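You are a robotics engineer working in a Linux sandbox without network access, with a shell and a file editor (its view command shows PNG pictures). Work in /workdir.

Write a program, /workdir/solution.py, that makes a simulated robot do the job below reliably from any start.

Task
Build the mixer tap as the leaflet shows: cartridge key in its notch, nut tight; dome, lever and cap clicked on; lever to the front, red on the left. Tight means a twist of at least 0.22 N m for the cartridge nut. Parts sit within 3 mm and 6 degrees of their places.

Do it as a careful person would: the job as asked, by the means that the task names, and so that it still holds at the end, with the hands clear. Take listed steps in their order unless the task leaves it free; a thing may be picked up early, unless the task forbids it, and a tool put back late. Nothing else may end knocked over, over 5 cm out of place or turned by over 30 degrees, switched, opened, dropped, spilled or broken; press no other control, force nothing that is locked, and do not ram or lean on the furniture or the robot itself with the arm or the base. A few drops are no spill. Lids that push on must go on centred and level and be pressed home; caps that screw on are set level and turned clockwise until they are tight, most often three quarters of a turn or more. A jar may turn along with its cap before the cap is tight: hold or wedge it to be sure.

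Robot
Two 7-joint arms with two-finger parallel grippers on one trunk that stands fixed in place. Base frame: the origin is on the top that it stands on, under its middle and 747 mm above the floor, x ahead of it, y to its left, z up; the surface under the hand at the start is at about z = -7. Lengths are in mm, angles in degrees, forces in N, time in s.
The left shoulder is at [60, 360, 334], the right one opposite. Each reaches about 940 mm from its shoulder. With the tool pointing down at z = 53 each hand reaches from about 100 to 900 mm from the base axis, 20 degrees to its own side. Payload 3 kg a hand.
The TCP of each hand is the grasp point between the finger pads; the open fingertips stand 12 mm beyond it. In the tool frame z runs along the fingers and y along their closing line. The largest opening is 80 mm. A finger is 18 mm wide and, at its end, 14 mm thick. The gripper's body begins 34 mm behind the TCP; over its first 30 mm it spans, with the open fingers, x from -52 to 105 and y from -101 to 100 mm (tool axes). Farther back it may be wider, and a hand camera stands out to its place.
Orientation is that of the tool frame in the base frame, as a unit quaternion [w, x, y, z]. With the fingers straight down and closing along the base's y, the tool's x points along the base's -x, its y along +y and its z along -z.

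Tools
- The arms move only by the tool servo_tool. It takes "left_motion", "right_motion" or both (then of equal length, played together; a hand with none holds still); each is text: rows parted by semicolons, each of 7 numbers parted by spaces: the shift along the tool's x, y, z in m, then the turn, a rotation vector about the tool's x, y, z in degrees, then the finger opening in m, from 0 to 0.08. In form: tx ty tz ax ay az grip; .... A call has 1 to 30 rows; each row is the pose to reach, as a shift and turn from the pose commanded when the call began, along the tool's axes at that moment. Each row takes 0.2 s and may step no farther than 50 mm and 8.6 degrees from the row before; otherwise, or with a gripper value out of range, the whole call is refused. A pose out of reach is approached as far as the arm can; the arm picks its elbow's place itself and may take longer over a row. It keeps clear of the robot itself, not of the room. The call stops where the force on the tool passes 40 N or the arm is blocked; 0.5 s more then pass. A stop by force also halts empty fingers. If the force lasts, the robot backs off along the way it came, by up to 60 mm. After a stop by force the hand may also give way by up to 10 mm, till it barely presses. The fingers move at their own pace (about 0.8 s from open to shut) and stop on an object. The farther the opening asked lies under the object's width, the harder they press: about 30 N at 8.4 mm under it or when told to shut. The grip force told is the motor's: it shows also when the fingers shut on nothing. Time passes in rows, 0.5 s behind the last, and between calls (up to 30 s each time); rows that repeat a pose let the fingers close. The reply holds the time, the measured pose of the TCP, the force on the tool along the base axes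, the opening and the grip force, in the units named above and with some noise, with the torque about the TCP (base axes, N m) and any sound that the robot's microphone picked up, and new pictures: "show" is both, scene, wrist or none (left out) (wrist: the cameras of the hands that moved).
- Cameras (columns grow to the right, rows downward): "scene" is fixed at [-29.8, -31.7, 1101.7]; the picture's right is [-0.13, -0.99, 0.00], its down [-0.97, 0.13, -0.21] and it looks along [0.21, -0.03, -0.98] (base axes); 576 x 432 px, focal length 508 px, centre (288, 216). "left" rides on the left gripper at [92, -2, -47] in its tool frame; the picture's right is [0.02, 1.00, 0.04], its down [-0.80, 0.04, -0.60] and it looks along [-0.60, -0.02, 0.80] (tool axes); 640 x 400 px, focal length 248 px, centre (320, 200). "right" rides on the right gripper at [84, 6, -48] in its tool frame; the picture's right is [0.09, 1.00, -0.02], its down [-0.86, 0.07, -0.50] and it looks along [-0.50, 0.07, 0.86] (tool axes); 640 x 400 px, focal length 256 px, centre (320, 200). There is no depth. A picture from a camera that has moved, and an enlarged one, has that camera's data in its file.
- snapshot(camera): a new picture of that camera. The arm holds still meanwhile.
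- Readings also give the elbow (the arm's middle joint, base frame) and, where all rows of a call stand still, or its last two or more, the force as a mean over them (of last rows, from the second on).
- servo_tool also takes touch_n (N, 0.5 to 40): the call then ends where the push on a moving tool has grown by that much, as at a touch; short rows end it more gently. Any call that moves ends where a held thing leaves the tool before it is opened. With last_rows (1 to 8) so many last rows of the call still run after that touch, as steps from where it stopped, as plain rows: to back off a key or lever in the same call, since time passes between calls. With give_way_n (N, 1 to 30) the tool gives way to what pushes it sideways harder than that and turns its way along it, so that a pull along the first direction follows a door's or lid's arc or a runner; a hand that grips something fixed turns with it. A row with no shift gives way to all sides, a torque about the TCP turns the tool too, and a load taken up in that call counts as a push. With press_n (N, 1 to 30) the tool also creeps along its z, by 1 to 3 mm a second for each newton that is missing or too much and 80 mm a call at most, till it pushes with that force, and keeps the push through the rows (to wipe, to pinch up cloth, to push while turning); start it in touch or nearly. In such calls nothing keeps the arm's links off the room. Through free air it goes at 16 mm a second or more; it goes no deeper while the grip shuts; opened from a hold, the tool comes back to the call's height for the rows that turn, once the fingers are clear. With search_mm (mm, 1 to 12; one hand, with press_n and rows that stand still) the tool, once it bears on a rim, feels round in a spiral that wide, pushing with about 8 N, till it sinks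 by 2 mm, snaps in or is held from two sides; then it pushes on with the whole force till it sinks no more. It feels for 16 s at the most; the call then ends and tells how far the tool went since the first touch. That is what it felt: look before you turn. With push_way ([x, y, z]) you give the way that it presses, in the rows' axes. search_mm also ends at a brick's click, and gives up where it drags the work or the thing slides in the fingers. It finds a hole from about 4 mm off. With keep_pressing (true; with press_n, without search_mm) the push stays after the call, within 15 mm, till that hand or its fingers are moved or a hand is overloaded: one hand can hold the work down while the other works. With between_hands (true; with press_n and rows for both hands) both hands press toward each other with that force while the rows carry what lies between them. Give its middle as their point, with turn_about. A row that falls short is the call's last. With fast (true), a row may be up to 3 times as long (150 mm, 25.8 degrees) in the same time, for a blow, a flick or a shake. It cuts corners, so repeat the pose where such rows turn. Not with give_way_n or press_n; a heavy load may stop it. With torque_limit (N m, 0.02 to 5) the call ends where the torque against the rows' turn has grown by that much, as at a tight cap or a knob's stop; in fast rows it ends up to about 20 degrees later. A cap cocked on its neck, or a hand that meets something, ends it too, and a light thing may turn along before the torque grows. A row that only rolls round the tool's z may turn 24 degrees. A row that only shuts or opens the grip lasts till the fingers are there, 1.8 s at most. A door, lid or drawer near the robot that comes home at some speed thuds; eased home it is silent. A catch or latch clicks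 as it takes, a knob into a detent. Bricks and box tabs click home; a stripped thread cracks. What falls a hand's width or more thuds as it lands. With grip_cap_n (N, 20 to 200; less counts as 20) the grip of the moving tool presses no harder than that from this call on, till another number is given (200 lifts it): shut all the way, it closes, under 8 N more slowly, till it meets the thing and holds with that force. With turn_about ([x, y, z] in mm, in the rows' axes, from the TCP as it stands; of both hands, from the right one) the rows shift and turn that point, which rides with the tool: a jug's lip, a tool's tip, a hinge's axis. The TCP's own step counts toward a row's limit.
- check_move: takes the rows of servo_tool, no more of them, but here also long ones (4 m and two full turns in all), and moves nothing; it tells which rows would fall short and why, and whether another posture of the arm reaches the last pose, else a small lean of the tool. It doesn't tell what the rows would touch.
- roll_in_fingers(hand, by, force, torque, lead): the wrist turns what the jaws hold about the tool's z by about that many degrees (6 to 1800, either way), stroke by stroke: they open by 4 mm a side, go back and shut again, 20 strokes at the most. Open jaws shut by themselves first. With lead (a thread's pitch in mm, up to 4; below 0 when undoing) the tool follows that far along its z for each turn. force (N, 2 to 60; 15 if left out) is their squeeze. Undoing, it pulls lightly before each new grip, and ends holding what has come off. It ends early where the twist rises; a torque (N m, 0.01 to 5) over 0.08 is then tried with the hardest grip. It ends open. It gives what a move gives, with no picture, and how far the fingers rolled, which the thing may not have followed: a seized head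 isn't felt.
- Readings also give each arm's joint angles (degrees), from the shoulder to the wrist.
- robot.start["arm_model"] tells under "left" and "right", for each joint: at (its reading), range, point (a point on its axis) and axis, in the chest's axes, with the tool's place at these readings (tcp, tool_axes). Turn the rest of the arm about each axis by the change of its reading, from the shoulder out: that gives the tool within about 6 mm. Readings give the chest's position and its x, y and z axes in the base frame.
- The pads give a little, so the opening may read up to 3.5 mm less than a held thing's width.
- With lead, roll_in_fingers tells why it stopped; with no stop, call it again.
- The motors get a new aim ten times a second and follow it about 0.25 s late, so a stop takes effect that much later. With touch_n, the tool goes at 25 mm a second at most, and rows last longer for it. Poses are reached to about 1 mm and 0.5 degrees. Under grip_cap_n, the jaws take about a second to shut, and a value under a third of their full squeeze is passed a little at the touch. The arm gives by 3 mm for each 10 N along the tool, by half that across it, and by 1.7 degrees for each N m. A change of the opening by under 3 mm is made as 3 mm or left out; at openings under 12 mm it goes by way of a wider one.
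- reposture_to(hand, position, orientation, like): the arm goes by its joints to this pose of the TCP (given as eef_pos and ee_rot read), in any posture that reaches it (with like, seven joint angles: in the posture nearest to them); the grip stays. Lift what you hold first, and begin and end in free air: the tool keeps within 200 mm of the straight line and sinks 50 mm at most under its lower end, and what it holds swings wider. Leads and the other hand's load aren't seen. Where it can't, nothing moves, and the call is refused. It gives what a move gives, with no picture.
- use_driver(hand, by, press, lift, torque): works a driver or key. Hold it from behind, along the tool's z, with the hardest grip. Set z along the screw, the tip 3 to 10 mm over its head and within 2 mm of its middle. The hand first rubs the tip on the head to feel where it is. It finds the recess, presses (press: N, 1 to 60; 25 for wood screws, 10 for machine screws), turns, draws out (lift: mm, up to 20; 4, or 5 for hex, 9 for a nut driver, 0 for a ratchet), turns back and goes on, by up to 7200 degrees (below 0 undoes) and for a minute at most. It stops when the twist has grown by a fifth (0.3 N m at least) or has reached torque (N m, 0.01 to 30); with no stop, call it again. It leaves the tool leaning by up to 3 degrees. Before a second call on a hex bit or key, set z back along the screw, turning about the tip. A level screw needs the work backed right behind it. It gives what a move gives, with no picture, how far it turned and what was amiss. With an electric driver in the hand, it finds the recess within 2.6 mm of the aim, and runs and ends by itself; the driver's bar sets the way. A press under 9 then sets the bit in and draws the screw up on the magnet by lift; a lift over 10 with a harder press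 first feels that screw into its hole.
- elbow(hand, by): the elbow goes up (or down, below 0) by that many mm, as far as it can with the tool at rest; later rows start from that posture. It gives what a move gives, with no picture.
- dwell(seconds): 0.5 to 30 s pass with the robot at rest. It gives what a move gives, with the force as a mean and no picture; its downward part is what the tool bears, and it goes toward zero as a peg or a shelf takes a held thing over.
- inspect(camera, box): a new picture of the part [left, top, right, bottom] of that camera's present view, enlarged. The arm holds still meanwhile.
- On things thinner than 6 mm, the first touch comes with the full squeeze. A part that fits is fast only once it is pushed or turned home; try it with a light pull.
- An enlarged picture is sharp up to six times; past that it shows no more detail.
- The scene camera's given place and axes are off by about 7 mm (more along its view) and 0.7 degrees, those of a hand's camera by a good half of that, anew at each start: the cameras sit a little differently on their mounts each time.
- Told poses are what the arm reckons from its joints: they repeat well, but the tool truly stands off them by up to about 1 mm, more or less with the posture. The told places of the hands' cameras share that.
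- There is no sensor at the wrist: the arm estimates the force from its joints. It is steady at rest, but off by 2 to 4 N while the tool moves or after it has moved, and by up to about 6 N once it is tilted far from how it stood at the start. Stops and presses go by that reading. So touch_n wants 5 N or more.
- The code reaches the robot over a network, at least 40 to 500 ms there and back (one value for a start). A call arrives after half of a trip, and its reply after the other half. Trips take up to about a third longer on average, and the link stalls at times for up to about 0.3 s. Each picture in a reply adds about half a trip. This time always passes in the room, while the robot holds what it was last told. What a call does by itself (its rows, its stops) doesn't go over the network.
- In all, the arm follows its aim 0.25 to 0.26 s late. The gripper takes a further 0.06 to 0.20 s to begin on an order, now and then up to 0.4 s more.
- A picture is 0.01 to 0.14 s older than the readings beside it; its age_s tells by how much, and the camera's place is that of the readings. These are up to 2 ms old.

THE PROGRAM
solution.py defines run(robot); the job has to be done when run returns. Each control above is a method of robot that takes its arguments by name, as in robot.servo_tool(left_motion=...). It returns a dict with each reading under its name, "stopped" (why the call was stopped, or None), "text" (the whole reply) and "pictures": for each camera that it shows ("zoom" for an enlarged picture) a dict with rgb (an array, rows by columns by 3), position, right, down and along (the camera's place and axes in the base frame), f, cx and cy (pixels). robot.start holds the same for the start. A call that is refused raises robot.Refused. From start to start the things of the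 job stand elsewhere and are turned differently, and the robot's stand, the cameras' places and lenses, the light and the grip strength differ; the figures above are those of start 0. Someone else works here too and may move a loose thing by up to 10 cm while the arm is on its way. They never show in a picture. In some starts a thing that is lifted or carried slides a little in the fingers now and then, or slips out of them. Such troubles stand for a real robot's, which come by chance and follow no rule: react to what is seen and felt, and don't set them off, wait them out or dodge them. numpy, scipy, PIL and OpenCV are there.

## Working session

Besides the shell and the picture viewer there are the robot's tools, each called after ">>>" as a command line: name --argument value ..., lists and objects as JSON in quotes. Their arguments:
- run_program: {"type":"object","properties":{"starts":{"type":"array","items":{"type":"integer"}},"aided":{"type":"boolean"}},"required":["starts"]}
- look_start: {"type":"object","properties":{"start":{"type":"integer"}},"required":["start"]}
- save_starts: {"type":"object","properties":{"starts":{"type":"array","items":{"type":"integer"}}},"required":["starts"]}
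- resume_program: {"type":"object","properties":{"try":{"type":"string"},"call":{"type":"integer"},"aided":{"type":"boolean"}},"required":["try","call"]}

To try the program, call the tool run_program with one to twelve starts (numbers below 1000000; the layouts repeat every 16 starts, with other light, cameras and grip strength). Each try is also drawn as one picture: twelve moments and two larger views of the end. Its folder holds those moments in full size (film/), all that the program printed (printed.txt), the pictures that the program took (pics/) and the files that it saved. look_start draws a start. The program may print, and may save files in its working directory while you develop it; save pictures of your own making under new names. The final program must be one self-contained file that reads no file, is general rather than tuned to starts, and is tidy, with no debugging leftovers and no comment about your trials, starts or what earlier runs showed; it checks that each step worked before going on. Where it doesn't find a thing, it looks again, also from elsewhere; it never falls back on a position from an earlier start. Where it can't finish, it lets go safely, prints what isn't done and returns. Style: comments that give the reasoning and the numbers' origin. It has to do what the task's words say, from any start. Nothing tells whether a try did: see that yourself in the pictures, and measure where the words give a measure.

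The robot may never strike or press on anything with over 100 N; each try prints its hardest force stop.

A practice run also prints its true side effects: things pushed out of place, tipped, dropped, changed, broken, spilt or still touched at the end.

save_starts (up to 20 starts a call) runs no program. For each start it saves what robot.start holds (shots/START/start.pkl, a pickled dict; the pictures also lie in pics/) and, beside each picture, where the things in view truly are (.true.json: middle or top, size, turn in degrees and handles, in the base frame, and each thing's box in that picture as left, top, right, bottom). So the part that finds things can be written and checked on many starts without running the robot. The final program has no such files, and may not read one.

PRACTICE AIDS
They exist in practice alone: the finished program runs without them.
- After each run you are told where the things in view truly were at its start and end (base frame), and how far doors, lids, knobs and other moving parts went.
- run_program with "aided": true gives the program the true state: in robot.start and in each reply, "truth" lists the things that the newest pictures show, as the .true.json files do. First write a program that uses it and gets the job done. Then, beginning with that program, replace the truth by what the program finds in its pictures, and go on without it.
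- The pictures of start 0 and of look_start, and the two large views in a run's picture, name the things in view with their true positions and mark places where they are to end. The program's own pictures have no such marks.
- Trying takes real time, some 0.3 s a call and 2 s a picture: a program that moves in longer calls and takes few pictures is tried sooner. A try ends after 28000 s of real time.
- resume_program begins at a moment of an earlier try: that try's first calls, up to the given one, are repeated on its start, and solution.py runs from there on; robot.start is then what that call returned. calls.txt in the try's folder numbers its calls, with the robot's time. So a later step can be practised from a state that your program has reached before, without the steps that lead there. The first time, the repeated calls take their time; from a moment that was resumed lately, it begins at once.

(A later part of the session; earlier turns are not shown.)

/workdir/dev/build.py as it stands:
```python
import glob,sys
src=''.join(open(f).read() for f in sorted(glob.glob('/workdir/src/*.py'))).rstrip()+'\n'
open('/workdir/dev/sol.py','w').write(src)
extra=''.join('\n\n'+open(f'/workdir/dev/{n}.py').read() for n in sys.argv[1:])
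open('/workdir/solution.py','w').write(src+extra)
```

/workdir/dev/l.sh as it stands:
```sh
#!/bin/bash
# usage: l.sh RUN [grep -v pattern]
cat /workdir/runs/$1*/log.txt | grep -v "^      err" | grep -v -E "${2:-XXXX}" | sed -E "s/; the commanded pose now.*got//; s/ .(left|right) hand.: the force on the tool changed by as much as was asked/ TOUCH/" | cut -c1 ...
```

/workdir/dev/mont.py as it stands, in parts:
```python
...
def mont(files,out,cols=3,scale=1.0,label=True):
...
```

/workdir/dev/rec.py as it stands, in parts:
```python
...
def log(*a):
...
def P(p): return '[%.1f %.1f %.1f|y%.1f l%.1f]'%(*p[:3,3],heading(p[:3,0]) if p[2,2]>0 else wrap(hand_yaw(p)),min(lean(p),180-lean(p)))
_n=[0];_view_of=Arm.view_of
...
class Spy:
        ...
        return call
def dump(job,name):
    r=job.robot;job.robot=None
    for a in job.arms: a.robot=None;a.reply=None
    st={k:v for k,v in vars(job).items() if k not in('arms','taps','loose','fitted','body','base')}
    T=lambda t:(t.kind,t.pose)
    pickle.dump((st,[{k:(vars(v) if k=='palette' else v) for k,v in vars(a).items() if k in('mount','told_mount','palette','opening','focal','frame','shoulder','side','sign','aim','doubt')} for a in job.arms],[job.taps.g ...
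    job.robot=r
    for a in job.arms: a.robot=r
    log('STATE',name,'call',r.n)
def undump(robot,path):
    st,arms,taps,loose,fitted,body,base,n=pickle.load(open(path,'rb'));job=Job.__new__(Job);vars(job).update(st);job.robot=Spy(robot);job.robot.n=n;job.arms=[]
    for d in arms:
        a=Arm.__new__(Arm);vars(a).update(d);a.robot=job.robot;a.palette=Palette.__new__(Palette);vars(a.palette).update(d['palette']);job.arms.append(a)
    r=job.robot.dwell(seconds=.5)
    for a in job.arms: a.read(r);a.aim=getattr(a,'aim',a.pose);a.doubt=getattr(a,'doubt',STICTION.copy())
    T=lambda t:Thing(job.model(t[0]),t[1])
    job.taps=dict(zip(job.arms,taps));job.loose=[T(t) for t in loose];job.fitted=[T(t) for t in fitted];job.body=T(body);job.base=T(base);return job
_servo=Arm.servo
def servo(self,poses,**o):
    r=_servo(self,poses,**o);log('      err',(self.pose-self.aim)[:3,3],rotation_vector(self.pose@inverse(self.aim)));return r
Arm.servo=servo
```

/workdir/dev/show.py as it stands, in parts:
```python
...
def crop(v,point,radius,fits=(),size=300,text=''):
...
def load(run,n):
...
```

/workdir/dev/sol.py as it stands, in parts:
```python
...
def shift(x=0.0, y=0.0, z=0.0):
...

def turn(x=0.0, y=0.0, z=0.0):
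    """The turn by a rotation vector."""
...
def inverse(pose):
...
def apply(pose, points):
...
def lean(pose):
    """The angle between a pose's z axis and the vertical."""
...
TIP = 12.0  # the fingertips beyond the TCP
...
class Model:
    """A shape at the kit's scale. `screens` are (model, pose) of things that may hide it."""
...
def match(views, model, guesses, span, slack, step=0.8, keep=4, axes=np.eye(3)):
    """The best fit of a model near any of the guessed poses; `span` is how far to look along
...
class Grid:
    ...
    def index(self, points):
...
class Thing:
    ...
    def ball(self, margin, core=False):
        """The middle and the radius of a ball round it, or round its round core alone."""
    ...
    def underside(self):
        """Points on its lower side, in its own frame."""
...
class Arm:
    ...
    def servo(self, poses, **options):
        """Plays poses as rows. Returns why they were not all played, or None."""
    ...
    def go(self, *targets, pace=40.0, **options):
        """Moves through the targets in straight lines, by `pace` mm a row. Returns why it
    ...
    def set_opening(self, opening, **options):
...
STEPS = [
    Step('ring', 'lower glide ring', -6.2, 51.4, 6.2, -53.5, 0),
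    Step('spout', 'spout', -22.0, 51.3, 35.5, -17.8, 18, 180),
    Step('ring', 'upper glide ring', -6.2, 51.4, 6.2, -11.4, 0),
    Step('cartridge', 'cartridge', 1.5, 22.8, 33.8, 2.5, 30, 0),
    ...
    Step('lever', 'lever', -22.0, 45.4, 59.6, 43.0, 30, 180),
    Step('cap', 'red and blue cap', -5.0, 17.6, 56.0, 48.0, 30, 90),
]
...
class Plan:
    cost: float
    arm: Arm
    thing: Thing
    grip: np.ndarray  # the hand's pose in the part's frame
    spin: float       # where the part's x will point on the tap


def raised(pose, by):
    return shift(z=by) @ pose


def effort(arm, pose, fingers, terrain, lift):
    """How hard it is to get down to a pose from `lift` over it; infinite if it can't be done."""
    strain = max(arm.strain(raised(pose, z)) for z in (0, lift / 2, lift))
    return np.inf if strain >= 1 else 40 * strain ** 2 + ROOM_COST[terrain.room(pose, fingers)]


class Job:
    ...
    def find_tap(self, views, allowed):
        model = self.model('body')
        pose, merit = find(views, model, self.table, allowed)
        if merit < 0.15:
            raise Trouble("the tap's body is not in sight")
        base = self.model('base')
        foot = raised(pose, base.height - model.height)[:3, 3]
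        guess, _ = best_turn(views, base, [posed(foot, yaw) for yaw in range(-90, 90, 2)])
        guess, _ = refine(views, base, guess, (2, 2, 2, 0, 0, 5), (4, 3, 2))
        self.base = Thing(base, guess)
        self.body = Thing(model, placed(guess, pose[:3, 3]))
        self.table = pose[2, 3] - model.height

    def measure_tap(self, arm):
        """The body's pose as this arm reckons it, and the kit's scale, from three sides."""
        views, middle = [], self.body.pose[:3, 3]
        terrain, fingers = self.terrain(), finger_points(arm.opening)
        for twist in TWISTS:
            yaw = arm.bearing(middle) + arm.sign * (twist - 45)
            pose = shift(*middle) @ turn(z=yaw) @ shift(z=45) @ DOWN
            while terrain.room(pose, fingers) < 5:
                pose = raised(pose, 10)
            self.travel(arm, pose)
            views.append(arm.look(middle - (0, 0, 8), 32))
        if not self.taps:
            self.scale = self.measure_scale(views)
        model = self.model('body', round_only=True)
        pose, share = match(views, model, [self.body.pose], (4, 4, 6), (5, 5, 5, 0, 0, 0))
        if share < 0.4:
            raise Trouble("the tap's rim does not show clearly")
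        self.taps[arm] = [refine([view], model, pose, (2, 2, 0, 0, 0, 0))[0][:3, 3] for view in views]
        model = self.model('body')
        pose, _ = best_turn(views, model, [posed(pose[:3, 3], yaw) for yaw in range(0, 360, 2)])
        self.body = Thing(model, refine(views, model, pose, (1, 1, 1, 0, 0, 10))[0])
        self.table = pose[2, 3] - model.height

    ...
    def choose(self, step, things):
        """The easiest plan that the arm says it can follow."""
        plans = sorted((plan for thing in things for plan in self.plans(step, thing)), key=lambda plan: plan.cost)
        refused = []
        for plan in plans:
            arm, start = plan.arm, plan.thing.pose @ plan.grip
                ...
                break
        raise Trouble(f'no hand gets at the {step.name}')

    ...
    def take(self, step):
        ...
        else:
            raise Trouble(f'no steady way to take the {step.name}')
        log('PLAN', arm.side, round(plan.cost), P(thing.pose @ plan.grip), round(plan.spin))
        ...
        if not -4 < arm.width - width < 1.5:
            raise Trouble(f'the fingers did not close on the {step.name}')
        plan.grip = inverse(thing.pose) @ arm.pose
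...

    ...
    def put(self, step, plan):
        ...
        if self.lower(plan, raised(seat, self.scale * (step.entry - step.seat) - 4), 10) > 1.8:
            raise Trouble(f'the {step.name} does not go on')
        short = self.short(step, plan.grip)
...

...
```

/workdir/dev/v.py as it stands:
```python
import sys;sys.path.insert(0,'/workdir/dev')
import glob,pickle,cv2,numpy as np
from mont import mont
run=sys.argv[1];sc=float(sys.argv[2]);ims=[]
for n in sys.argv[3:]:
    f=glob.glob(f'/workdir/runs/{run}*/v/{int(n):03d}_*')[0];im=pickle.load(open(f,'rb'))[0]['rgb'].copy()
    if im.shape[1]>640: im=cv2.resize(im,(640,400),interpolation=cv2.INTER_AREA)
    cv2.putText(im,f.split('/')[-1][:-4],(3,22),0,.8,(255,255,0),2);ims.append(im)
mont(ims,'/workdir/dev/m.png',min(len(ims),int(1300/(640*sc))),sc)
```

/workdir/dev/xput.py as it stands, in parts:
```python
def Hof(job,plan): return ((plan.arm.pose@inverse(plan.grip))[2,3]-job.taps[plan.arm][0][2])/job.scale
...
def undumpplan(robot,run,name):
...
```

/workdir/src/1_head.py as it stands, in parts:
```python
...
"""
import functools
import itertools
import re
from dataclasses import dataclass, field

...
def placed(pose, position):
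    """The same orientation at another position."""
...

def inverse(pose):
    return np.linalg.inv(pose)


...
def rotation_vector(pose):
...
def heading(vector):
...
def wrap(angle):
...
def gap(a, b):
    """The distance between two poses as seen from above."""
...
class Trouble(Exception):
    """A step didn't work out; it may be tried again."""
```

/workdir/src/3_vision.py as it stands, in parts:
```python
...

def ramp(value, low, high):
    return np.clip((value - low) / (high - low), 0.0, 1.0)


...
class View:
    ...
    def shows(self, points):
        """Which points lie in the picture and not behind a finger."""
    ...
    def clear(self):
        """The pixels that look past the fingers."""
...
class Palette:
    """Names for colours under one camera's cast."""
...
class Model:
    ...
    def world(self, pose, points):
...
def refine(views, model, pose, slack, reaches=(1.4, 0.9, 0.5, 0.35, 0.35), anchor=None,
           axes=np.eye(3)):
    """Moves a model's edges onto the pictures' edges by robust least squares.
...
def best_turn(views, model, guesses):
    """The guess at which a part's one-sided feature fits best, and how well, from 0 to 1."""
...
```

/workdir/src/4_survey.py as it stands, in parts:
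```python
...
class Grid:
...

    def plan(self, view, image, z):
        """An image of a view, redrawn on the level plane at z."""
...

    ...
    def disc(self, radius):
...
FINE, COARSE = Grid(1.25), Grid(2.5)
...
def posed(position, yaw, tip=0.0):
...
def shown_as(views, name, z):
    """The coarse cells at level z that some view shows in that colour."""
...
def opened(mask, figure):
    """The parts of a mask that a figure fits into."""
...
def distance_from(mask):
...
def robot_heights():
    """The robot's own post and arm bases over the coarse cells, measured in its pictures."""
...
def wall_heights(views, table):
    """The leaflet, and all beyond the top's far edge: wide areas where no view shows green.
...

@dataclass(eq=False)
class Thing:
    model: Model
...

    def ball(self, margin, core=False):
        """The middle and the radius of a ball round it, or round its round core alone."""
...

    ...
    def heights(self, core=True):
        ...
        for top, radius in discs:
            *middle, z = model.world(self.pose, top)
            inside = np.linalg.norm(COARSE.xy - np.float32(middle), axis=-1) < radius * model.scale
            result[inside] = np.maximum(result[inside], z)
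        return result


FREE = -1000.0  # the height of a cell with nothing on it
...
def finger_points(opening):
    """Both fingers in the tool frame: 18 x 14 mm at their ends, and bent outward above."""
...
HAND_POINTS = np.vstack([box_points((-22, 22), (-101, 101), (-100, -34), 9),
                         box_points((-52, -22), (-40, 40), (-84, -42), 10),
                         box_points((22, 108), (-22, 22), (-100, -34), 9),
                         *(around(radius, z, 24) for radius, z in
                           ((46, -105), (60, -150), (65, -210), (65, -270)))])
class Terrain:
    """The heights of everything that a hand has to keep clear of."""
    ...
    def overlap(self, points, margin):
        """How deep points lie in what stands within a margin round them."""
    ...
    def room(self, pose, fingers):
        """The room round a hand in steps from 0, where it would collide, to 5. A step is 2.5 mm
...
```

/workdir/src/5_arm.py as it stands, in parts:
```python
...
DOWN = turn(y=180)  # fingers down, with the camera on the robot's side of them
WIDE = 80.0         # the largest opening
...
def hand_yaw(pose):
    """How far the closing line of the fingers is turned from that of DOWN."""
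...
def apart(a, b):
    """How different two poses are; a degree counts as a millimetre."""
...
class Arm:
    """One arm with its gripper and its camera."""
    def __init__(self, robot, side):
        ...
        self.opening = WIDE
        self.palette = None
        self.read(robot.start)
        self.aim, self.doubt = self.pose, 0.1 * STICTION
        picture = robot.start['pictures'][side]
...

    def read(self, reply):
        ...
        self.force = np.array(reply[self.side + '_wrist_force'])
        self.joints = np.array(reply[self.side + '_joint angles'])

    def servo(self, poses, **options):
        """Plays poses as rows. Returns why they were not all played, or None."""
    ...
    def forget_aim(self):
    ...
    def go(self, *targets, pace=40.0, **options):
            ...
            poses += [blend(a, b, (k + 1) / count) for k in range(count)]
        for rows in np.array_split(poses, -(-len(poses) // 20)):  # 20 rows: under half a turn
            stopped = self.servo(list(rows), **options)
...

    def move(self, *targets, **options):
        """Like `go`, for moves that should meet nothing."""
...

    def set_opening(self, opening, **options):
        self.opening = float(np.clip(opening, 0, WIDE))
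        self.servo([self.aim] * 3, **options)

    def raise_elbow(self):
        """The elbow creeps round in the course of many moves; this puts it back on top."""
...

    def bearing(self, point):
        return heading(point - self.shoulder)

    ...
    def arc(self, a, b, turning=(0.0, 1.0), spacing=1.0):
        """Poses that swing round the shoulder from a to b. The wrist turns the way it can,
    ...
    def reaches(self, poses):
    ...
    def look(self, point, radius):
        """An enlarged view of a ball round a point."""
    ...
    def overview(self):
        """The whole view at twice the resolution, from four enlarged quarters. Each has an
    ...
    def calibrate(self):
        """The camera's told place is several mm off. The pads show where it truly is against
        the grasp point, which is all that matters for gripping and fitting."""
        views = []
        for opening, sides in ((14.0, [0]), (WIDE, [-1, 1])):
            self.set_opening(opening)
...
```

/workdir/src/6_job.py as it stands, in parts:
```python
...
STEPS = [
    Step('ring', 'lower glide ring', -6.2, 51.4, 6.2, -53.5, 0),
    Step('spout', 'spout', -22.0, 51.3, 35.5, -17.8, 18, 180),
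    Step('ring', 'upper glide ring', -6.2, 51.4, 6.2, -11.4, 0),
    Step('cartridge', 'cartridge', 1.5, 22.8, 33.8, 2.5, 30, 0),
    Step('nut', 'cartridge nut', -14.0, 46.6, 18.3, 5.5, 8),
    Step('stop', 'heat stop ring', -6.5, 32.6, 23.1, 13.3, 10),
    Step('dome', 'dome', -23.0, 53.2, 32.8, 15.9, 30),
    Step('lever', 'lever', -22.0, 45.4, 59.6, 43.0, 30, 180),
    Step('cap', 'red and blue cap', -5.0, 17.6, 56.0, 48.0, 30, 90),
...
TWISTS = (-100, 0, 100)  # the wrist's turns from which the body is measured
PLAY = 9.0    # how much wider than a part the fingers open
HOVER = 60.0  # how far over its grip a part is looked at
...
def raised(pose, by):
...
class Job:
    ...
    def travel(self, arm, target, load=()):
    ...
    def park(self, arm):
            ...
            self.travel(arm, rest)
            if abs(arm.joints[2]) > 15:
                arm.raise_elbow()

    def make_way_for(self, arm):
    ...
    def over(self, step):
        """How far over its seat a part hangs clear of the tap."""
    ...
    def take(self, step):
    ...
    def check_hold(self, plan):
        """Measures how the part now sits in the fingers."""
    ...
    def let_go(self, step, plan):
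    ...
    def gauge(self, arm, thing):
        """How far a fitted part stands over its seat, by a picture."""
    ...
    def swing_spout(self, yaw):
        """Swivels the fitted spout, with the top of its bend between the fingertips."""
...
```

```bash
cd /workdir && python3 - <<'E'
import sys;sys.path.insert(0,'dev')
from show import *
ims=[]
for n in (8,9,10,11,12,13):
    v=load('025',n);M=Model('nut',.997);g=shift(364.7,7.5,94.6+9)
    p,s=match([v],M,[g],(.8,.8,4),(.3,.3,3,1,1,0));print(n,p[:3,3]-(364.7,7.5,94.6),lean(p),s);ims.append(crop(v,g[:3,3]-(0,0,8),40,[],300,str(n)))
mont(ims[:1]+ims[2:5],'dev/m.png',4,1)
E
sed -n '200,210p' runs/025*/calls.txt
python3 - <<'E'
s=open('/workdir/src/5_arm.py').read()
old=s[s.index("    def raise_elbow"):s.index("    def bearing")]
s=s.replace(old,'''    def take_posture(self, like):
        self.read(self.robot.reposture_to(
            hand=self.side, position=self.reply[self.side + '_eef_pos'],
            orientation=self.reply[self.side + '_ee_rot'], like=like))
        self.forget_aim()

''')
open('/workdir/src/5_arm.py','w').write(s)
s=open('/workdir/src/6_job.py').read()
s=s.replace('''            if abs(arm.joints[2]) > 15:
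                arm.raise_elbow()
''','''            if abs(arm.joints - REST_POSTURE).max() > 30:  # the elbow creeps round over time
                arm.take_posture(REST_POSTURE)
''').replace("PLAY = 9.0 ","REST_POSTURE = [-29, -35, -34, 136, -19, 75, 18]  # from which the elbow arrives on top at the tap\nPLAY = 9.0 ")
open('/workdir/src/6_job.py','w').write(s)
E
cat > dev/x2.py <<'E'
def run(robot):
    job,plan=undumpplan(robot,'025','p4');arm=plan.arm;step=STEPS[4]
    for i in range(2):
        arm.read(job.robot.roll_in_fingers(hand=arm.side,by=360,torque=.4,lead=1.5));log('H',Hof(job,plan));arm.look(*plan.thing.ball(15))
        if 'tight' in arm.reply['text'] or 'twist' in arm.reply['text']: break
    log({k:v for k,v in arm.reply.items() if not k.startswith(('left','right','chest','text'))})
    arm.forget_aim();job.let_go(step,plan);job.gauge(plan.arm,plan.thing);dump(job,5)
E
python3 dev/build.py rec xput x2 guard
```

```text
8 [-0.29 -0.08 12.06] 0.19985020537282575 0.5289747942185188
9 [ 0.27  0.13 10.47] 0.10006527672294059 0.5310476694064671
10 [0.5  0.22 8.91] 0.1136578281250778 0.5403003830725618
11 [0.36 0.17 7.51] 0.12853969063958726 0.5565098734745502
12 [ 0.46 -0.04  6.93] 0.20445144751093305 0.562129721811587
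13 [0.34 0.09 7.38] 0.48407315596098927 0.6251023769038544
200 414.1 s servo_tool
201 414.1 s inspect
202 433.6 s roll_in_fingers
203 433.7 s inspect
204 463.2 s roll_in_fingers
205 463.2 s inspect
206 492.4 s roll_in_fingers
207 492.5 s inspect
208 524.1 s roll_in_fingers
209 524.1 s inspect
210 525.5 s servo_tool
```

View /workdir/dev/m.png

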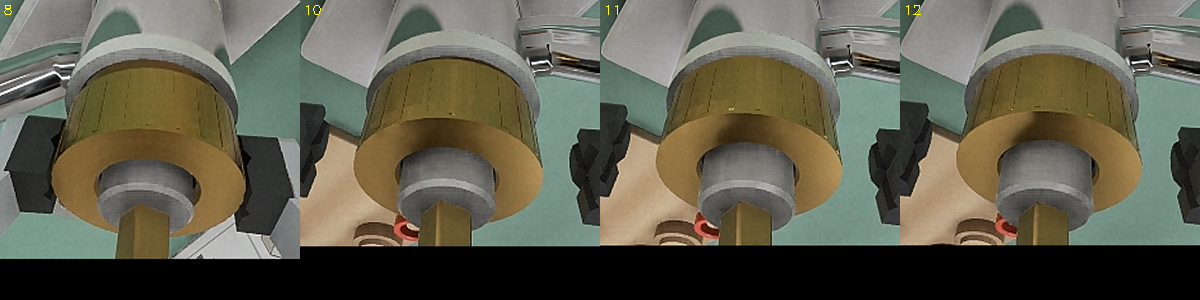

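```bash
cd /workdir && cat > dev/x2.py <<'E'
def run(robot):
    job,plan=undumpplan(robot,'025','p4');arm=plan.arm;step=STEPS[4];arm.forget_aim()
    arm.set_opening(55)
    for i in range(3): arm.servo([arm.aim@turn(z=4*k) for k in (1,2,3,3,3)])
    arm.set_opening(0);arm.look(*plan.thing.ball(15))
    for i in range(3): arm.servo([arm.aim@turn(z=k) for k in (1,2,3,3,3)])
    for lim in (.3,.5): arm.servo([arm.aim@turn(z=2*k) for k in range(1,20)],torque_limit=lim);arm.look(*plan.thing.ball(15));arm.set_opening(55);arm.set_opening(0)
    arm.read(job.robot.roll_in_fingers(hand=arm.side,by=200,torque=.4,lead=1.5,force=30));log('H',Hof(job,plan));arm.look(*plan.thing.ball(15))
    log({k:v for k,v in arm.reply.items() if not k.startswith(('left','right','chest','text'))})
    arm.forget_aim();job.let_go(step,plan);job.gauge(plan.arm,plan.thing);dump(job,5)
E
python3 dev/build.py rec xput x2 guard
```

```text
(no output)
```

>>> resume_program --try "025_start14" --call 209

```text
start 14: the program ran to its end; ended at 575 s after 24 calls; force stops 0; side effects: none; picture: runs/026_start14/film.png
truly, at the start (base frame, mm): glide ring middle [247.0, 326.0, 18.0], turned 119.0 degrees; swivel spout middle [405.0, 203.0, 22.0], turned 19.0 degrees; glide ring middle [253.0, 259.0, 19.0], turned -88.0 degrees; mixer cartridge middle [157.0, -159.0, 30.0], turned -28.0 degrees; heat stop ring middle [255.0, 196.0, 20.0], turned 0.0 degrees; cartridge nut middle [244.0, 40.0, 7.0], turned 9.0 degrees; dome cover middle [366.0, -323.0, 11.0], turned 79.0 degrees; mixer lever middle [441.0, -130.0, 14.0], turned 152.0 degrees; red and blue index cap middle [281.0, -281.0, 4.0], turned -91.0 degrees; leaflet middle [615.0, 7.0, 130.0], turned -77.0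 degrees; tap parts board middle [295.0, 261.0, 14.0], turned -88.0 degrees; pipe clips carton middle [703.0, -409.0, 34.0], turned -21.0 degrees; tap grease carton middle [628.0, 506.0, 17.0], turned -79.0 degrees
truly, at the end (base frame, mm): glide ring middle [365.0, 7.0, 80.0], turned 152.0 degrees; swivel spout middle [329.0, -33.0, 70.0], turned -42.0 degrees; glide ring middle [365.0, 8.0, 38.0], turned -109.0 degrees; mixer cartridge middle [367.0, 8.0, 95.0], turned -85.0 degrees; heat stop ring middle [256.0, 195.0, 20.0], turned 0.0 degrees; cartridge nut middle [365.0, 8.0, 92.0], turned 161.0 degrees; dome cover middle [366.0, -323.0, 11.0], turned 79.0 degrees; mixer lever middle [441.0, -130.0, 14.0], turned 152.0 degrees; red and blue index cap middle [281.0, -281.0, 4.0], turned -91.0 degrees; leaflet middle [615.0, 7.0, 130.0], turned -77.0 degrees; tap parts board middle [295.0, 260.0, 14.0], turned -88.0 degrees
```

```bash
cd /workdir; W=520 dev/l.sh 026
```

```text
 #202 dwell r 1 {'seconds': 0.5} [200.2,-735.3,399.4] w40.0 F[0,-2,0] T[0.07,-0.21,-0.12] q[-70,-28,0,137,0,71,0] 
 #203 s l 3  [365.2,6.7,101.1] w55.1 F[0,2,0] T[-0.26,-0.11,0.06] q[-17,28,61,140,-47,34,-154] 
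 #204 s l 5  [365.0,7.0,100.9] w55.1 F[0,1,0] T[0.01,-0.13,0.05] q[-19,30,63,140,-49,36,-164] 
 #205 s l 5  [364.7,7.3,100.7] w55.1 F[1,2,0] T[-0.23,0.04,0.17] q[-21,32,64,140,-51,37,-175] 
 #206 s l 5  [364.6,7.2,100.6] w55.1 F[1,0,0] T[-0.03,-0.03,0.13] q[-22,34,66,140,-54,38,-185] 
 #207 s l 3  [364.8,7.0,101.9] w45.5 F[2,0,2] T[-0.11,-0.06,0.01] q[-22,34,66,140,-54,39,-185] 
   view 1 run
 #209 s l 5  [364.8,7.3,101.8] w45.5 F[0,4,6] T[-0.03,0.29,0.02] q[-22,34,66,140,-54,39,-187] 
 #210 s l 5  [364.8,7.3,101.8] w45.5 F[0,2,4] T[0.09,0.2,0.39] q[-23,34,66,140,-54,39,-190] 
 #211 s l 5  [365.0,7.9,101.5] w45.5 F[0,1,0] T[0.0,-0.35,0.66] q[-23,35,67,140,-55,39,-192] 
 #212 s l 19 {'torque_limit': 0.3} [365.2,7.9,101.6] w46.1 F[-4,3,1] T[-0.03,-0.24,0.28] q[-37,83,85,137,-89,82,-208] left hand out of reach, approached as far as the arm can: row 16 (row 16: joint 7 at its end (1 is at the shoulder); short by 1.0 mm and 4.0 degrees)
   view 2 run
 #214 s l 3  [365.2,8.0,101.5] w55.1 F[0,0,0] T[-0.07,-0.25,0.0] q[-37,83,85,137,-89,82,-208] 
 #215 s l 3  [365.2,8.0,101.5] w46.1 F[0,0,0] T[-0.25,-0.52,0.06] q[-37,83,85,137,-89,82,-208] 
 #216 s l 19 {'torque_limit': 0.5} [365.2,8.0,101.5] w46.1 F[0,0,1] T[0.13,-0.06,0.15] q[-37,87,86,137,-91,85,-208] left hand out of reach, approached as far as the arm can: row 2 (row 2: joint 7 at its end (1 is at the shoulder); short by 1.0 mm and 4.0 degrees)
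   view 3 run
 #218 s l 3  [365.2,8.0,101.5] w55.1 F[0,0,0] T[-0.07,-0.25,0.0] q[-37,87,86,137,-91,85,-209] 
 #219 s l 3  [365.2,8.0,101.4] w46.1 F[0,1,1] T[0.07,-0.07,-0.06] q[-37,87,86,137,-91,85,-209] 
 #220 roll_in_fingers l 1 {'hand': 'left', 'by': 200, 'torque': 0.4, 'lead': 1.5, 'force': 30} [365.5,8.1,101.1] w69.6 F[0,1,0] T[-0.17,-0.24,0.0] q[-36,74,82,137,-84,73,-44] fingers rolled: 1.0 | strokes: 2 | stopped: the twist at the wrist rose to the torque asked for
H 8.155220579067638
   view 4 run
{'stopped': 'the twist at the wrist rose to the torque asked for', 'time': 570.6, 'fingers rolled': 1.0, 'strokes': 2, 'pictures': {}}
 #222 s l 3  [365.5,8.1,101.1] w55.4 F[0,1,0] T[-0.18,-0.24,0.01] q[-36,74,82,137,-84,73,-44] 
 #223 s l 4  [365.0,7.8,152.0] w55.4 F[0,0,0] T[-0.04,0.0,-0.07] q[-38,72,90,137,-78,76,-45] 
 #224 s l 3  [365.0,7.8,151.8] w79.5 F[0,0,1] T[-0.04,0.01,-0.08] q[-38,72,90,137,-78,76,-45] 
   view 5 gauge
GAUGE nut [-0.05  0.66  1.45] 0.2 0.87
STATE 5 call 225
```

```bash
cd /workdir
python3 - <<'E'
s=open('src/6_job.py').read()
s=s.replace("33.8, 2.5, 30, 0)","33.8, 3.0, 30, 0)").replace("46.6, 18.3, 5.5, 8)","46.6, 19.8, 12.0, 8)").replace("32.6, 23.1, 13.3, 10)","32.6, 23.6, 14.9, 30)").replace("53.2, 32.8, 15.9, 30)","53.2, 34.4, 17.1, 30)").replace("45.4, 59.6, 43.0","45.4, 60.1, 44.5")
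open('src/6_job.py','w').write(s)
E
cat > dev/x2.py <<'E'
def run(robot):
    job=undump(robot,'/workdir/runs/026_start14/state_5.pkl');job.robot.n=234;job.fitted[-1].pose[2,3]=94.5+7.1;job.fitted[-2].pose[2,3]=97.5
    for k in (5,6,7,8):
        step=STEPS[k];plan=take(job,step);arm=plan.arm;thing=plan.thing;over=job.over(step)
        job.travel(arm,raised(job.seat(arm,step,plan.grip,plan.spin),over),[apply(inverse(plan.grip),thing.underside())]);job.check_hold(plan)
        seat=job.seat(arm,step,plan.grip,plan.spin)
        for i in range(3):
            arm.go(raised(seat,-12),pace=1.5,touch_n=7);log('TOUCH H',Hof(job,plan));z=arm.pose[2,3]
            for j in range(5):
                arm.servo([raised(arm.aim,-d) for d in (1,2,2,2)]);log('   H %.2f F %.1f'%(Hof(job,plan),arm.force[2]),arm.reply.get('sound',''),set(arm.reply)-set(robot.start))
            if z-arm.pose[2,3]<2 or arm.force[2]>20: break
        arm.servo([raised(arm.aim,max(arm.force[2],0)*.3)]);arm.look(*thing.ball(8,core=True));step.seat=Hof(job,plan)
        job.let_go(step,plan);d,_=job.gauge(arm,thing);thing.pose=raised(thing.pose,d);log('SEAT',step.seat,step.seat+d);dump(job,k+1)
    job.swing_spout(185)
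    for a in job.arms: job.park(a)
E
python3 dev/build.py rec xput x2 guard
```

```text
(no output)
```

>>> resume_program --try "026_start14" --call 233

```text
start 14: the program ran to its end; ended at 807 s after 129 calls; force stops 0; side effects: none; picture: runs/027_start14/film.png
truly, at the start (base frame, mm): glide ring middle [247.0, 326.0, 18.0], turned 119.0 degrees; swivel spout middle [405.0, 203.0, 22.0], turned 19.0 degrees; glide ring middle [253.0, 259.0, 19.0], turned -88.0 degrees; mixer cartridge middle [157.0, -159.0, 30.0], turned -28.0 degrees; heat stop ring middle [255.0, 196.0, 20.0], turned 0.0 degrees; cartridge nut middle [244.0, 40.0, 7.0], turned 9.0 degrees; dome cover middle [366.0, -323.0, 11.0], turned 79.0 degrees; mixer lever middle [441.0, -130.0, 14.0], turned 152.0 degrees; red and blue index cap middle [281.0, -281.0, 4.0], turned -91.0 degrees; leaflet middle [615.0, 7.0, 130.0], turned -77.0 degrees; tap parts board middle [295.0, 261.0, 14.0], turned -88.0 degrees; pipe clips carton middle [703.0, -409.0, 34.0], turned -21.0 degrees; tap grease carton middle [628.0, 506.0, 17.0], turned -79.0 degrees
truly, at the end (base frame, mm): glide ring middle [365.0, 7.0, 80.0], turned 152.0 degrees; swivel spout middle [329.0, -33.0, 70.0], turned -42.0 degrees; glide ring middle [365.0, 8.0, 38.0], turned -109.0 degrees; mixer cartridge middle [367.0, 8.0, 95.0], turned -85.0 degrees; heat stop ring middle [365.0, 8.0, 105.0], turned -27.0 degrees; cartridge nut middle [365.0, 8.0, 92.0], turned 161.0 degrees; dome cover middle [365.0, 8.0, 97.0], turned 96.0 degrees; mixer lever middle [333.0, 5.0, 129.0], turned -85.0 degrees; red and blue index cap middle [365.0, 7.0, 141.0], turned -85.0 degrees; leaflet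 middle [615.0, 7.0, 130.0], turned -77.0 degrees; tap parts board middle [295.0, 260.0, 14.0], turned -88.0 degrees
CRASH Trouble('no hand gets at the spout') 1391
```

```bash
cd /workdir; W=220 dev/l.sh 027 "s [lr] [0-9]+  .*\] $|check_move.*every|'touch_n': 8|repost"
```

```text
 #226 dwell r 1 {'seconds': 0.5} [200.2,-735.2,399.4] w40.0 F[-1,-2,0] T[0.14,-0.2,-0.07] q[-70,-28,0,137,0,71,0] 
   view 1 take
LOCATE stop [255.5 195.6 23.3|y-0.0 l0.0] -> [255.3 194.9 24.1|y0.0 l0.6] 0.96 1.0
PLAN right 0 [255.3 195.0 29.6|y75.0 l0.6] -25
   view 2 check_hold
HOLD stop [ 0.23 -0.16  0.25] [-0.02 -0.22  0.  ] 0.89
   view 3 check_hold
HOLD stop [-0.05  0.02  0.94] [0.12 0.14 0.  ] 0.81
 #254 s r 19 {'touch_n': 7} [365.1,7.8,130.6] w31.3 F[-1,-1,2] T[-0.01,-0.23,-0.08] q[-5,16,52,141,-25,32,18] 
 #255 s r 18 {'touch_n': 7} [365.1,8.0,124.0] w31.3 F[0,0,0] T[-0.08,-0.22,-0.11] q[-4,17,51,141,-26,31,19] stopped in row 8 TOUCH
TOUCH H 23.080148681846687
   H 21.58 F 0.5  {'left_mean force', 'right_mean force', "right joints allow a turn about the tool's z of"}
   H 19.47 F 0.9  {'left_mean force', 'right_mean force', "right joints allow a turn about the tool's z of"}
   H 17.96 F 1.2  {'left_mean force', 'right_mean force', "right joints allow a turn about the tool's z of"}
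   H 16.06 F 3.7  {'left_mean force', 'right_mean force', "right joints allow a turn about the tool's z of"}
   H 15.56 F 7.7  {'left_mean force', 'right_mean force', "right joints allow a turn about the tool's z of"}
 #261 s r 7 {'touch_n': 7} [365.1,7.6,115.6] w31.3 F[-1,-1,2] T[0.01,-0.23,-0.09] q[-2,18,49,141,-28,30,21] stopped in row 4 TOUCH
TOUCH H 14.652229311631087
   H 14.65 F 7.9  {'left_mean force', 'right_mean force', "right joints allow a turn about the tool's z of"}
   H 14.65 F 14.1  {'left_mean force', 'right_mean force', "right joints allow a turn about the tool's z of"}
   H 14.55 F 20.0  {'left_mean force', 'right_mean force', "right joints allow a turn about the tool's z of"}
   H 14.35 F 25.5  {'left_mean force', 'right_mean force', "right joints allow a turn about the tool's z of"}
   H 14.25 F 32.0  {'left_mean force', 'right_mean force', "right joints allow a turn about the tool's z of"}
   view 4 run
   view 5 gauge
GAUGE stop [-0.11 -0.01  0.32] 0.2 0.91
SEAT 14.45714997397654 14.777702083315914
STATE 6 call 272
   view 6 take
LOCATE dome [366.3 -322.7 25.2|y2.4 l0.0] -> [365.8 -323.6 25.2|y2.4 l0.4] 0.79 0.7861632108688354
PLAN left 1 [365.8 -323.7 14.3|y-72.6 l0.4] 20
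   view 7 check_hold
HOLD dome [ 0.39  0.51 -0.08] [-0.03  0.32  0.  ] 0.85
   view 8 check_hold
HOLD dome [ 0.05  0.   -0.01] [-0.01 -0.16  0.  ] 0.81
 #292 s l 17 {'touch_n': 7} [365.2,6.7,136.7] w51.9 F[0,1,1] T[-0.12,-0.12,0.03] q[34,7,15,144,-4,29,-2] 
 #293 s l 17 {'touch_n': 7} [365.0,7.2,111.7] w51.9 F[1,1,2] T[-0.14,0.03,0.11] q[34,11,14,144,-6,25,-1] 
 #294 s l 16 {'touch_n': 7} [364.9,6.8,101.2] w51.9 F[1,1,1] T[-0.13,0.09,-0.23] q[35,12,14,144,-8,24,0] stopped in row 11 TOUCH
TOUCH H 17.970425081748214
   H 17.87 F 5.8  {"left joints allow a turn about the tool's z of", 'left_mean force', 'right_mean force'}
   H 17.77 F 11.1  {"left joints allow a turn about the tool's z of", 'left_mean force', 'right_mean force'}
   H 17.67 F 15.9  {"left joints allow a turn about the tool's z of", 'left_mean force', 'right_mean force'}
   H 17.47 F 20.2  {"left joints allow a turn about the tool's z of", 'left_mean force', 'right_mean force'}
 #299 s l 4  [365.2,7.1,99.2] w51.9 F[-2,6,21] T[-0.18,0.12,0.1] q[35,13,13,144,-8,23,1] heard: snap
   H 15.96 F 20.9  {"left joints allow a turn about the tool's z of", 'heard', 'left_mean force', 'right_mean force'}
   view 9 run
   view 10 gauge
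GAUGE dome [ 0.11 -0.04  0.47] 0.2 0.94
SEAT 16.27913971186855 16.748328358429657
STATE 7 call 305
   view 11 take
LOCATE lever [425.7 -158.9 25.4|y61.8 l0.0] -> [425.7 -159.5 24.7|y61.6 l1.0] 0.7 0.28782591223716736
PLAN left 0 [425.8 -159.6 14.8|y-103.4 l1.0] 185
   view 12 check_hold
HOLD lever [ 1.92 -0.13 -0.73] [ 0.3   1.31 -0.7 ] 0.79
   view 13 check_hold
HOLD lever [-0.44 -0.03  0.16] [ 0.17 -0.33  0.35] 0.83
 #319 s l 16 {'touch_n': 7} [366.9,7.6,137.9] w44.4 F[0,0,-1] T[-0.22,0.03,-0.12] q[37,7,12,144,-5,30,73] 
 #320 s l 15 {'touch_n': 7} [366.7,7.4,130.6] w44.4 F[1,0,1] T[-0.07,-0.07,0.28] q[37,8,12,144,-5,29,72] stopped in row 8 TOUCH
TOUCH H 46.78837718086532
   H 46.69 F 5.7  {"left joints allow a turn about the tool's z of", 'left_mean force', 'right_mean force'}
   H 46.69 F 10.0  {"left joints allow a turn about the tool's z of", 'left_mean force', 'right_mean force'}
   H 46.59 F 13.1  {"left joints allow a turn about the tool's z of", 'left_mean force', 'right_mean force'}
   H 46.59 F 17.5  {"left joints allow a turn about the tool's z of", 'left_mean force', 'right_mean force'}
   H 46.38 F 22.2  {"left joints allow a turn about the tool's z of", 'left_mean force', 'right_mean force'}
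   view 14 run
   view 15 gauge
GAUGE lever [ 0.47 -0.34  0.54] 0.1 0.73
SEAT 46.873053499061356 47.41019886655663
STATE 8 call 331
   view 16 take
LOCATE cap [281.3 -281.6 9.4|y89.7 l0.0] -> [280.6 -281.1 11.4|y88.8 l0.2] 0.87 0.5120381712913513
PLAN left 0 [280.6 -281.1 18.4|y-1.2 l0.2] 95
   view 17 check_hold
HOLD cap [-0.52 -0.2   0.67] [ 0.18  1.05 -0.05] 0.84
   view 18 check_hold
HOLD cap [0.16 0.08 0.01] [-0.08 -0.71  0.03] 0.79
 #344 s l 19 {'touch_n': 7} [364.7,7.1,164.2] w16.2 F[1,1,0] T[-0.07,0.07,0.13] q[34,3,16,144,-2,33,56] 
 #345 s l 18 {'touch_n': 7} [365.0,7.4,157.2] w16.2 F[0,2,1] T[-0.12,-0.09,0.19] q[34,4,16,144,-3,32,56] stopped in row 7 TOUCH
TOUCH H 55.28548384046862
   H 55.29 F 4.5  {"left joints allow a turn about the tool's z of", 'left_mean force', 'right_mean force'}
   H 55.19 F 8.8  {"left joints allow a turn about the tool's z of", 'left_mean force', 'right_mean force'}
   H 54.99 F 13.2  {"left joints allow a turn about the tool's z of", 'left_mean force', 'right_mean force'}
   H 53.38 F 14.5  {"left joints allow a turn about the tool's z of", 'left_mean force', 'right_mean force'}
   H 52.98 F 16.3  {"left joints allow a turn about the tool's z of", 'left_mean force', 'right_mean force'}
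 #351 s l 7 {'touch_n': 7} [364.8,7.3,153.0] w16.2 F[-1,2,-1] T[-0.07,-0.16,0.17] q[34,4,16,144,-3,32,57] heard: snap, snap | stopped in row 3 TOUCH
TOUCH H 51.07155010578612
   H 51.07 F 4.0  {"left joints allow a turn about the tool's z of", 'left_mean force', 'right_mean force'}
   H 51.07 F 9.0  {"left joints allow a turn about the tool's z of", 'left_mean force', 'right_mean force'}
   H 51.07 F 14.1  {"left joints allow a turn about the tool's z of", 'left_mean force', 'right_mean force'}
   H 51.07 F 18.9  {"left joints allow a turn about the tool's z of", 'left_mean force', 'right_mean force'}
   H 50.77 F 23.5  {"left joints allow a turn about the tool's z of", 'left_mean force', 'right_mean force'}
   view 19 run
   view 20 gauge
GAUGE cap [-0.04 -0.09  2.48] 0.2 0.75
SEAT 50.9268466268233 53.41093377023346
STATE 9 call 362
```

```bash
cd /workdir
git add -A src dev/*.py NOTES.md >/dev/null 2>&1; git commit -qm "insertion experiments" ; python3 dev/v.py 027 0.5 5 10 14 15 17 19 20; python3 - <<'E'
import sys;sys.path.insert(0,'/workdir/dev')
from show import *
for n in (15,18,20):
    v=load('027',n);M=Model('lever',.997,round_only=True);g=shift(364.7,7.5,94.6+46)@turn(z=185)
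    p,s=match([v],M,[g],(.8,.8,4),(.3,.3,3,1,1,0));print(n,p[:3,3]-(364.7,7.5,94.6),lean(p),s)
E
```

```text
15 [ 0.6  -0.78 47.43] 0.18076298151551987 0.7245276275392423
18 [ 0.03 -0.13 47.5 ] 0.5214303844877851 0.44629577170792645
20 [ 0.35 -0.47 46.04] 0.2181406467331283 0.6914204892242254bash: git: command not found
```

View /workdir/dev/m.png

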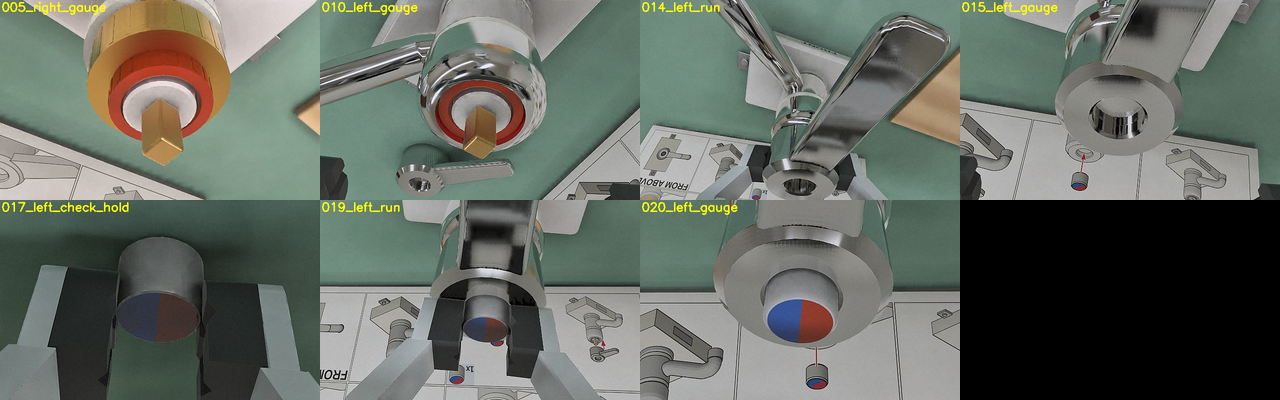

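```bash
cd /workdir && mkdir -p bak && cp -r src bak/src_a && cat > src/6_job.py <<'E'
# --------------------------------------------------------------------------------------------
# The bench: what stands where, and how the hands get about on it
# --------------------------------------------------------------------------------------------

# The plainest parts are looked for first; their spots are then left out for the others.
SEARCH_ORDER = ['cartridge', 'stop', 'cap', 'lever', 'ring', 'nut', 'spout', 'dome']
LOOKOUTS = [(300, 170, 500), (330, 330, 480), (240, 150, 470)]  # the left camera's; used in turn
TWISTS = (-100, 0, 100)  # the wrist's turns from which the body is measured
REST_POSTURE = [-29, -35, -34, 136, -19, 75, 18]  # from this the elbow arrives on top at the tap
ROOM_COST = [np.inf, 70, 30, 12, 4, 0]  # by Terrain.room, in units of one degree of tilt


def effort(arm, pose, fingers, terrain, lift):
    """How hard it is to get down to a pose from `lift` over it; infinite if it can't be done."""
    strain = max(arm.strain(raised(pose, z)) for z in (0, lift / 2, lift))
    return np.inf if strain >= 1 else 40 * strain ** 2 + ROOM_COST[terrain.room(pose, fingers)]


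class Bench:
    def __init__(self, robot):
        self.arms = [Arm(robot, 'left'), Arm(robot, 'right')]
        self.table, self.scale = -5.0, 0.98  # first guesses, until the body has been measured
        self.ground = np.maximum(robot_heights(), 300 * (COARSE.xy[..., 0] > 400))
        self.body = self.base = None
        self.loose, self.fitted = [], []
        self.mistaken = []  # sightings that a close look did not bear out
        self.rims = {}      # the middle of the body's rim as each arm reckons it, by TWISTS
        self.lookouts = itertools.cycle(LOOKOUTS)

    def model(self, kind, **options):
        return Model(kind, self.scale, **options)

    def things(self):
        return [thing for thing in (self.base, self.body, *self.loose, *self.fitted) if thing]

    def terrain(self, coreless=(), without=()):
        return Terrain([self.ground] + [thing.heights(core=thing not in coreless)
                                        for thing in self.things() if thing not in without])

    def top(self):
        """The z of the top of the tap as it stands."""
        return max(thing.top() for thing in (self.body, *self.fitted))

    def route(self, arm, target, load):
        """The lowest way to a target that keeps hand and load well off everything."""
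        terrain = self.terrain()
        points = np.vstack([HAND_POINTS, finger_points(max(arm.width, arm.opening)), *load])
        routes = []
        for turning in ((0, 1), (0.5, 1), (0, 0.5), (0.3, 0.7)):
            poses, needs = arm.arc(arm.aim, target, turning), []
            for pose in poses:
                at = apply(pose, points)
                # Loose parts may have been moved meanwhile; none stands higher than 66 mm.
                needs.append(pose[2, 3] + max(terrain.overlap(at, 15) + 15,
                                              self.table + 75 - at[:, 2].min(), 0))
            needs = maximum_filter1d(needs, 3)
            heights = np.minimum(np.maximum.accumulate(needs),
                                 np.maximum.accumulate(needs[::-1])[::-1])
            routes.append((heights.mean() + 0.3 * len(poses),
                           [raised(pose, z - pose[2, 3]) for pose, z in zip(poses, heights)]))
        return min(routes, key=lambda route: route[0])[1] + [target]

    def travel(self, arm, target, load=()):
        first, *rest = self.route(arm, target, load)
        # The arm cuts corners, so it waits a row at both ends of the level part.
        arm.move(first, first, *rest[:-1], *rest[-2:], pace=30)

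    def park(self, arm):
        rest = shift(200, 735 * arm.sign, 400) @ turn(z=70 * arm.sign) @ DOWN
        if gap(arm.pose, rest) > 20:
            self.travel(arm, rest)
            if abs(arm.joints - REST_POSTURE).max() > 30:  # the elbow creeps round over time
                arm.take_posture(REST_POSTURE)

    def make_way_for(self, arm):
        for other in self.arms:
            if other is not arm or abs(arm.joints[4]) > 60:
                self.park(other)

    def over_tap(self, arm, z, yaw):
        """An easy upright pose on the tap's axis, turned about as asked."""
        terrain, fingers = self.terrain(coreless=[self.body, *self.fitted]), finger_points(56)
        poses = {more: self.on_axis(arm, turn(z=yaw + more) @ DOWN) for more in range(-180, 180, 15)}
        poses = {more: raised(pose, z - pose[2, 3]) for more, pose in poses.items()}
        return poses[min(poses, key=lambda more: effort(arm, poses[more], fingers, terrain, 40)
                         + 0.05 * abs(more))]

    def on_axis(self, arm, pose):
        """Where this arm has to go for a pose that is given from the middle of the body's rim."""
        twist = arm.twist(shift(*self.body.pose[:3, 3]) @ pose)
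        return shift(*(np.interp(twist, TWISTS, values) for values in self.rims[arm].T)) @ pose

    def go_aloft(self):
        """Brings both cameras high over the top, looking straight down."""
        x, y, z = next(self.lookouts)
        for arm in self.arms:
            arm.opening = WIDE
            if arm.pose[2, 3] < 370:
                self.travel(arm, shift(460, 300 * arm.sign, 400) @ DOWN)
        for arm in self.arms:
            tool = DOWN @ turn(y=35) @ shift(*-arm.mount[:3, 3])
            self.travel(arm, shift(x, y * arm.sign, z) @ tool)

    def survey(self, wanted):
        """Looks for the wanted kinds of parts, and maps all else that stands about."""
        views = [arm.overview() for arm in self.arms]
        for arm, view in zip(self.arms, views):
            arm.palette = view.palette = Palette(view)
        walls = wall_heights(views, self.table)
        allowed = (walls == 0) & (robot_heights() < 20)
        if not self.rims:
            self.find_tap(views, allowed)
        allowed &= distance_from(self.body.heights() > FREE) > 12
        self.loose = []
        for kind in sorted(wanted, key=SEARCH_ORDER.index):
            model = self.model(kind)
            # A spot is given up only once two close looks have failed on it.
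            doubts = sum(COARSE.near(t.pose, 12) for t in self.mistaken if t.kind == kind)
            pose, merit = find(views, model, self.table, allowed & (doubts < 2))
            if merit > 0.12:
                self.loose.append(Thing(model, pose))
                allowed &= ~COARSE.near(pose, model.radius + 8)
        known = np.any([thing.heights() > FREE for thing in self.things()], axis=0)
        self.ground = ground_heights(views, self.table, walls, known)

    def find_tap(self, views, allowed):
        model, base = self.model('body'), self.model('base')
        pose, merit = find(views, model, self.table, allowed)
        if merit < 0.15:
            raise Trouble("the tap's body is not in sight")
        foot = raised(pose, base.height - model.height)[:3, 3]
        guess, _ = best_turn(views, base, [posed(foot, yaw) for yaw in range(-90, 90, 2)])
        guess, _ = refine(views, base, guess, (2, 2, 2, 0, 0, 5), (4, 3, 2))
        self.base, self.body = Thing(base, guess), Thing(model, placed(guess, pose[:3, 3]))
        self.table = pose[2, 3] - model.height

    def measure_tap(self, arm):
        """The body's rim and notch as this arm reckons them, from three sides."""
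        views, middle = [], self.body.pose[:3, 3]
        terrain, fingers = self.terrain(), finger_points(arm.opening)
        for twist in TWISTS:
            yaw = arm.bearing(middle) + arm.sign * (twist - 45)
            pose = shift(*middle) @ turn(z=yaw) @ shift(z=45) @ DOWN
            while terrain.room(pose, fingers) < 5:
                pose = raised(pose, 10)
            self.travel(arm, pose)
            views.append(arm.look(middle - (0, 0, 8), 32))
        if not self.rims:
            self.scale = self.measure_scale(views)
        model = self.model('body', round_only=True)
        pose, share = match(views, model, [self.body.pose], (4, 4, 6), (5, 5, 5, 0, 0, 0))
        if share < 0.4:
            raise Trouble("the tap's rim does not show clearly")
        self.rims[arm] = np.array([refine([view], model, pose, (2, 2, 0, 0, 0, 0))[0][:3, 3]
                                   for view in views])
        model = self.model('body')
        pose, _ = best_turn(views, model, [posed(pose[:3, 3], yaw) for yaw in range(0, 360, 2)])
        self.body = Thing(model, refine(views, model, pose, (1, 1, 1, 0, 0, 10))[0])
        self.table = pose[2, 3] - model.height

    def measure_scale(self, views):
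        def fit(scale, guess, span):
            model = Model('body', scale, round_only=True)
            return match(views, model, [guess], span, (5, 5, 5, 0, 0, 0), keep=1)

        rough = {scale: fit(scale, self.body.pose, (4, 4, 6)) for scale in np.arange(0.9, 1.07, 0.015)}
        scale = max(rough, key=lambda scale: rough[scale][1])
        scales = scale + np.linspace(-0.024, 0.024, 17)
        shares = np.array([fit(other, rough[scale][0], (0, 0, 0))[1] for other in scales])
        return float(np.average(scales, weights=ramp(shares, shares.max() - 0.1, shares.max())))

    def locate(self, views, thing):
        """Measures a loose part closely. Returns the share of its edges that were found."""
        model, core = thing.model, self.model(thing.kind, round_only=True)
        upright = posed(thing.pose[:3, 3], heading(thing.pose[:3, 0]), 10 * (thing.kind == 'spout'))
        fits = []
        for middle, tilts in ((thing.pose, (-4, 0, 4)), (upright, range(-16, 17, 4))):
            guesses = [middle @ turn(y=y) @ turn(x) for x in tilts for y in tilts]
            fits.append(match(views, core, guesses, (5, 5, 7), (5, 5, 5, 5, 5, 0), step=1.2, keep=8))
            if fits[-1][1] > 0.7:
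                break
        pose, share = max(fits, key=lambda fit: fit[1])
        if model.shape.marks:
            pose, _ = best_turn(views, model, [pose @ turn(z=yaw) for yaw in range(0, 360, 2)])
            pose, _ = refine(views, model, pose, (2, 2, 2, 2, 2, 20))
        if share > SEEN:
            thing.pose = pose
        return share


# --------------------------------------------------------------------------------------------
# The job
# --------------------------------------------------------------------------------------------

@dataclass
class Step:
    """One of the leaflet's steps. Heights are those of the part's origin over the body's rim;
    they follow from the shapes, stacked as the leaflet shows."""
    kind: str
    name: str
    tips: float     # where the fingertips go, from the part's origin
    width: float    # the part's width there
    entry: float    # the height at which its close fit begins
    seat: float     # the height at which it is home
    short: float    # how far over the seat it is let go, where fingertips or thread stop it
    push: float     # the force with which it is put on; push fits take up to 25 N
    span: float     # the opening at which the fingertips can press on its top
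    facing: float = None  # where its x points, counted from the tap's back; None if it is round
    clicks: bool = False


STEPS = [
    Step('ring', 'lower glide ring', -8.5, 51.4, 6.2, -53.5, 4.0, 18, 44),
    # The whole length of the pads is needed to hold the spout's overhang.
    Step('spout', 'spout', -22.0, 51.3, 35.5, -17.8, 0.0, 18, 44, facing=180),
    Step('ring', 'upper glide ring', -8.5, 51.4, 6.2, -11.4, 4.0, 18, 44),
    Step('cartridge', 'cartridge', 1.5, 22.8, 33.8, 3.0, 0.0, 30, 0, facing=0),
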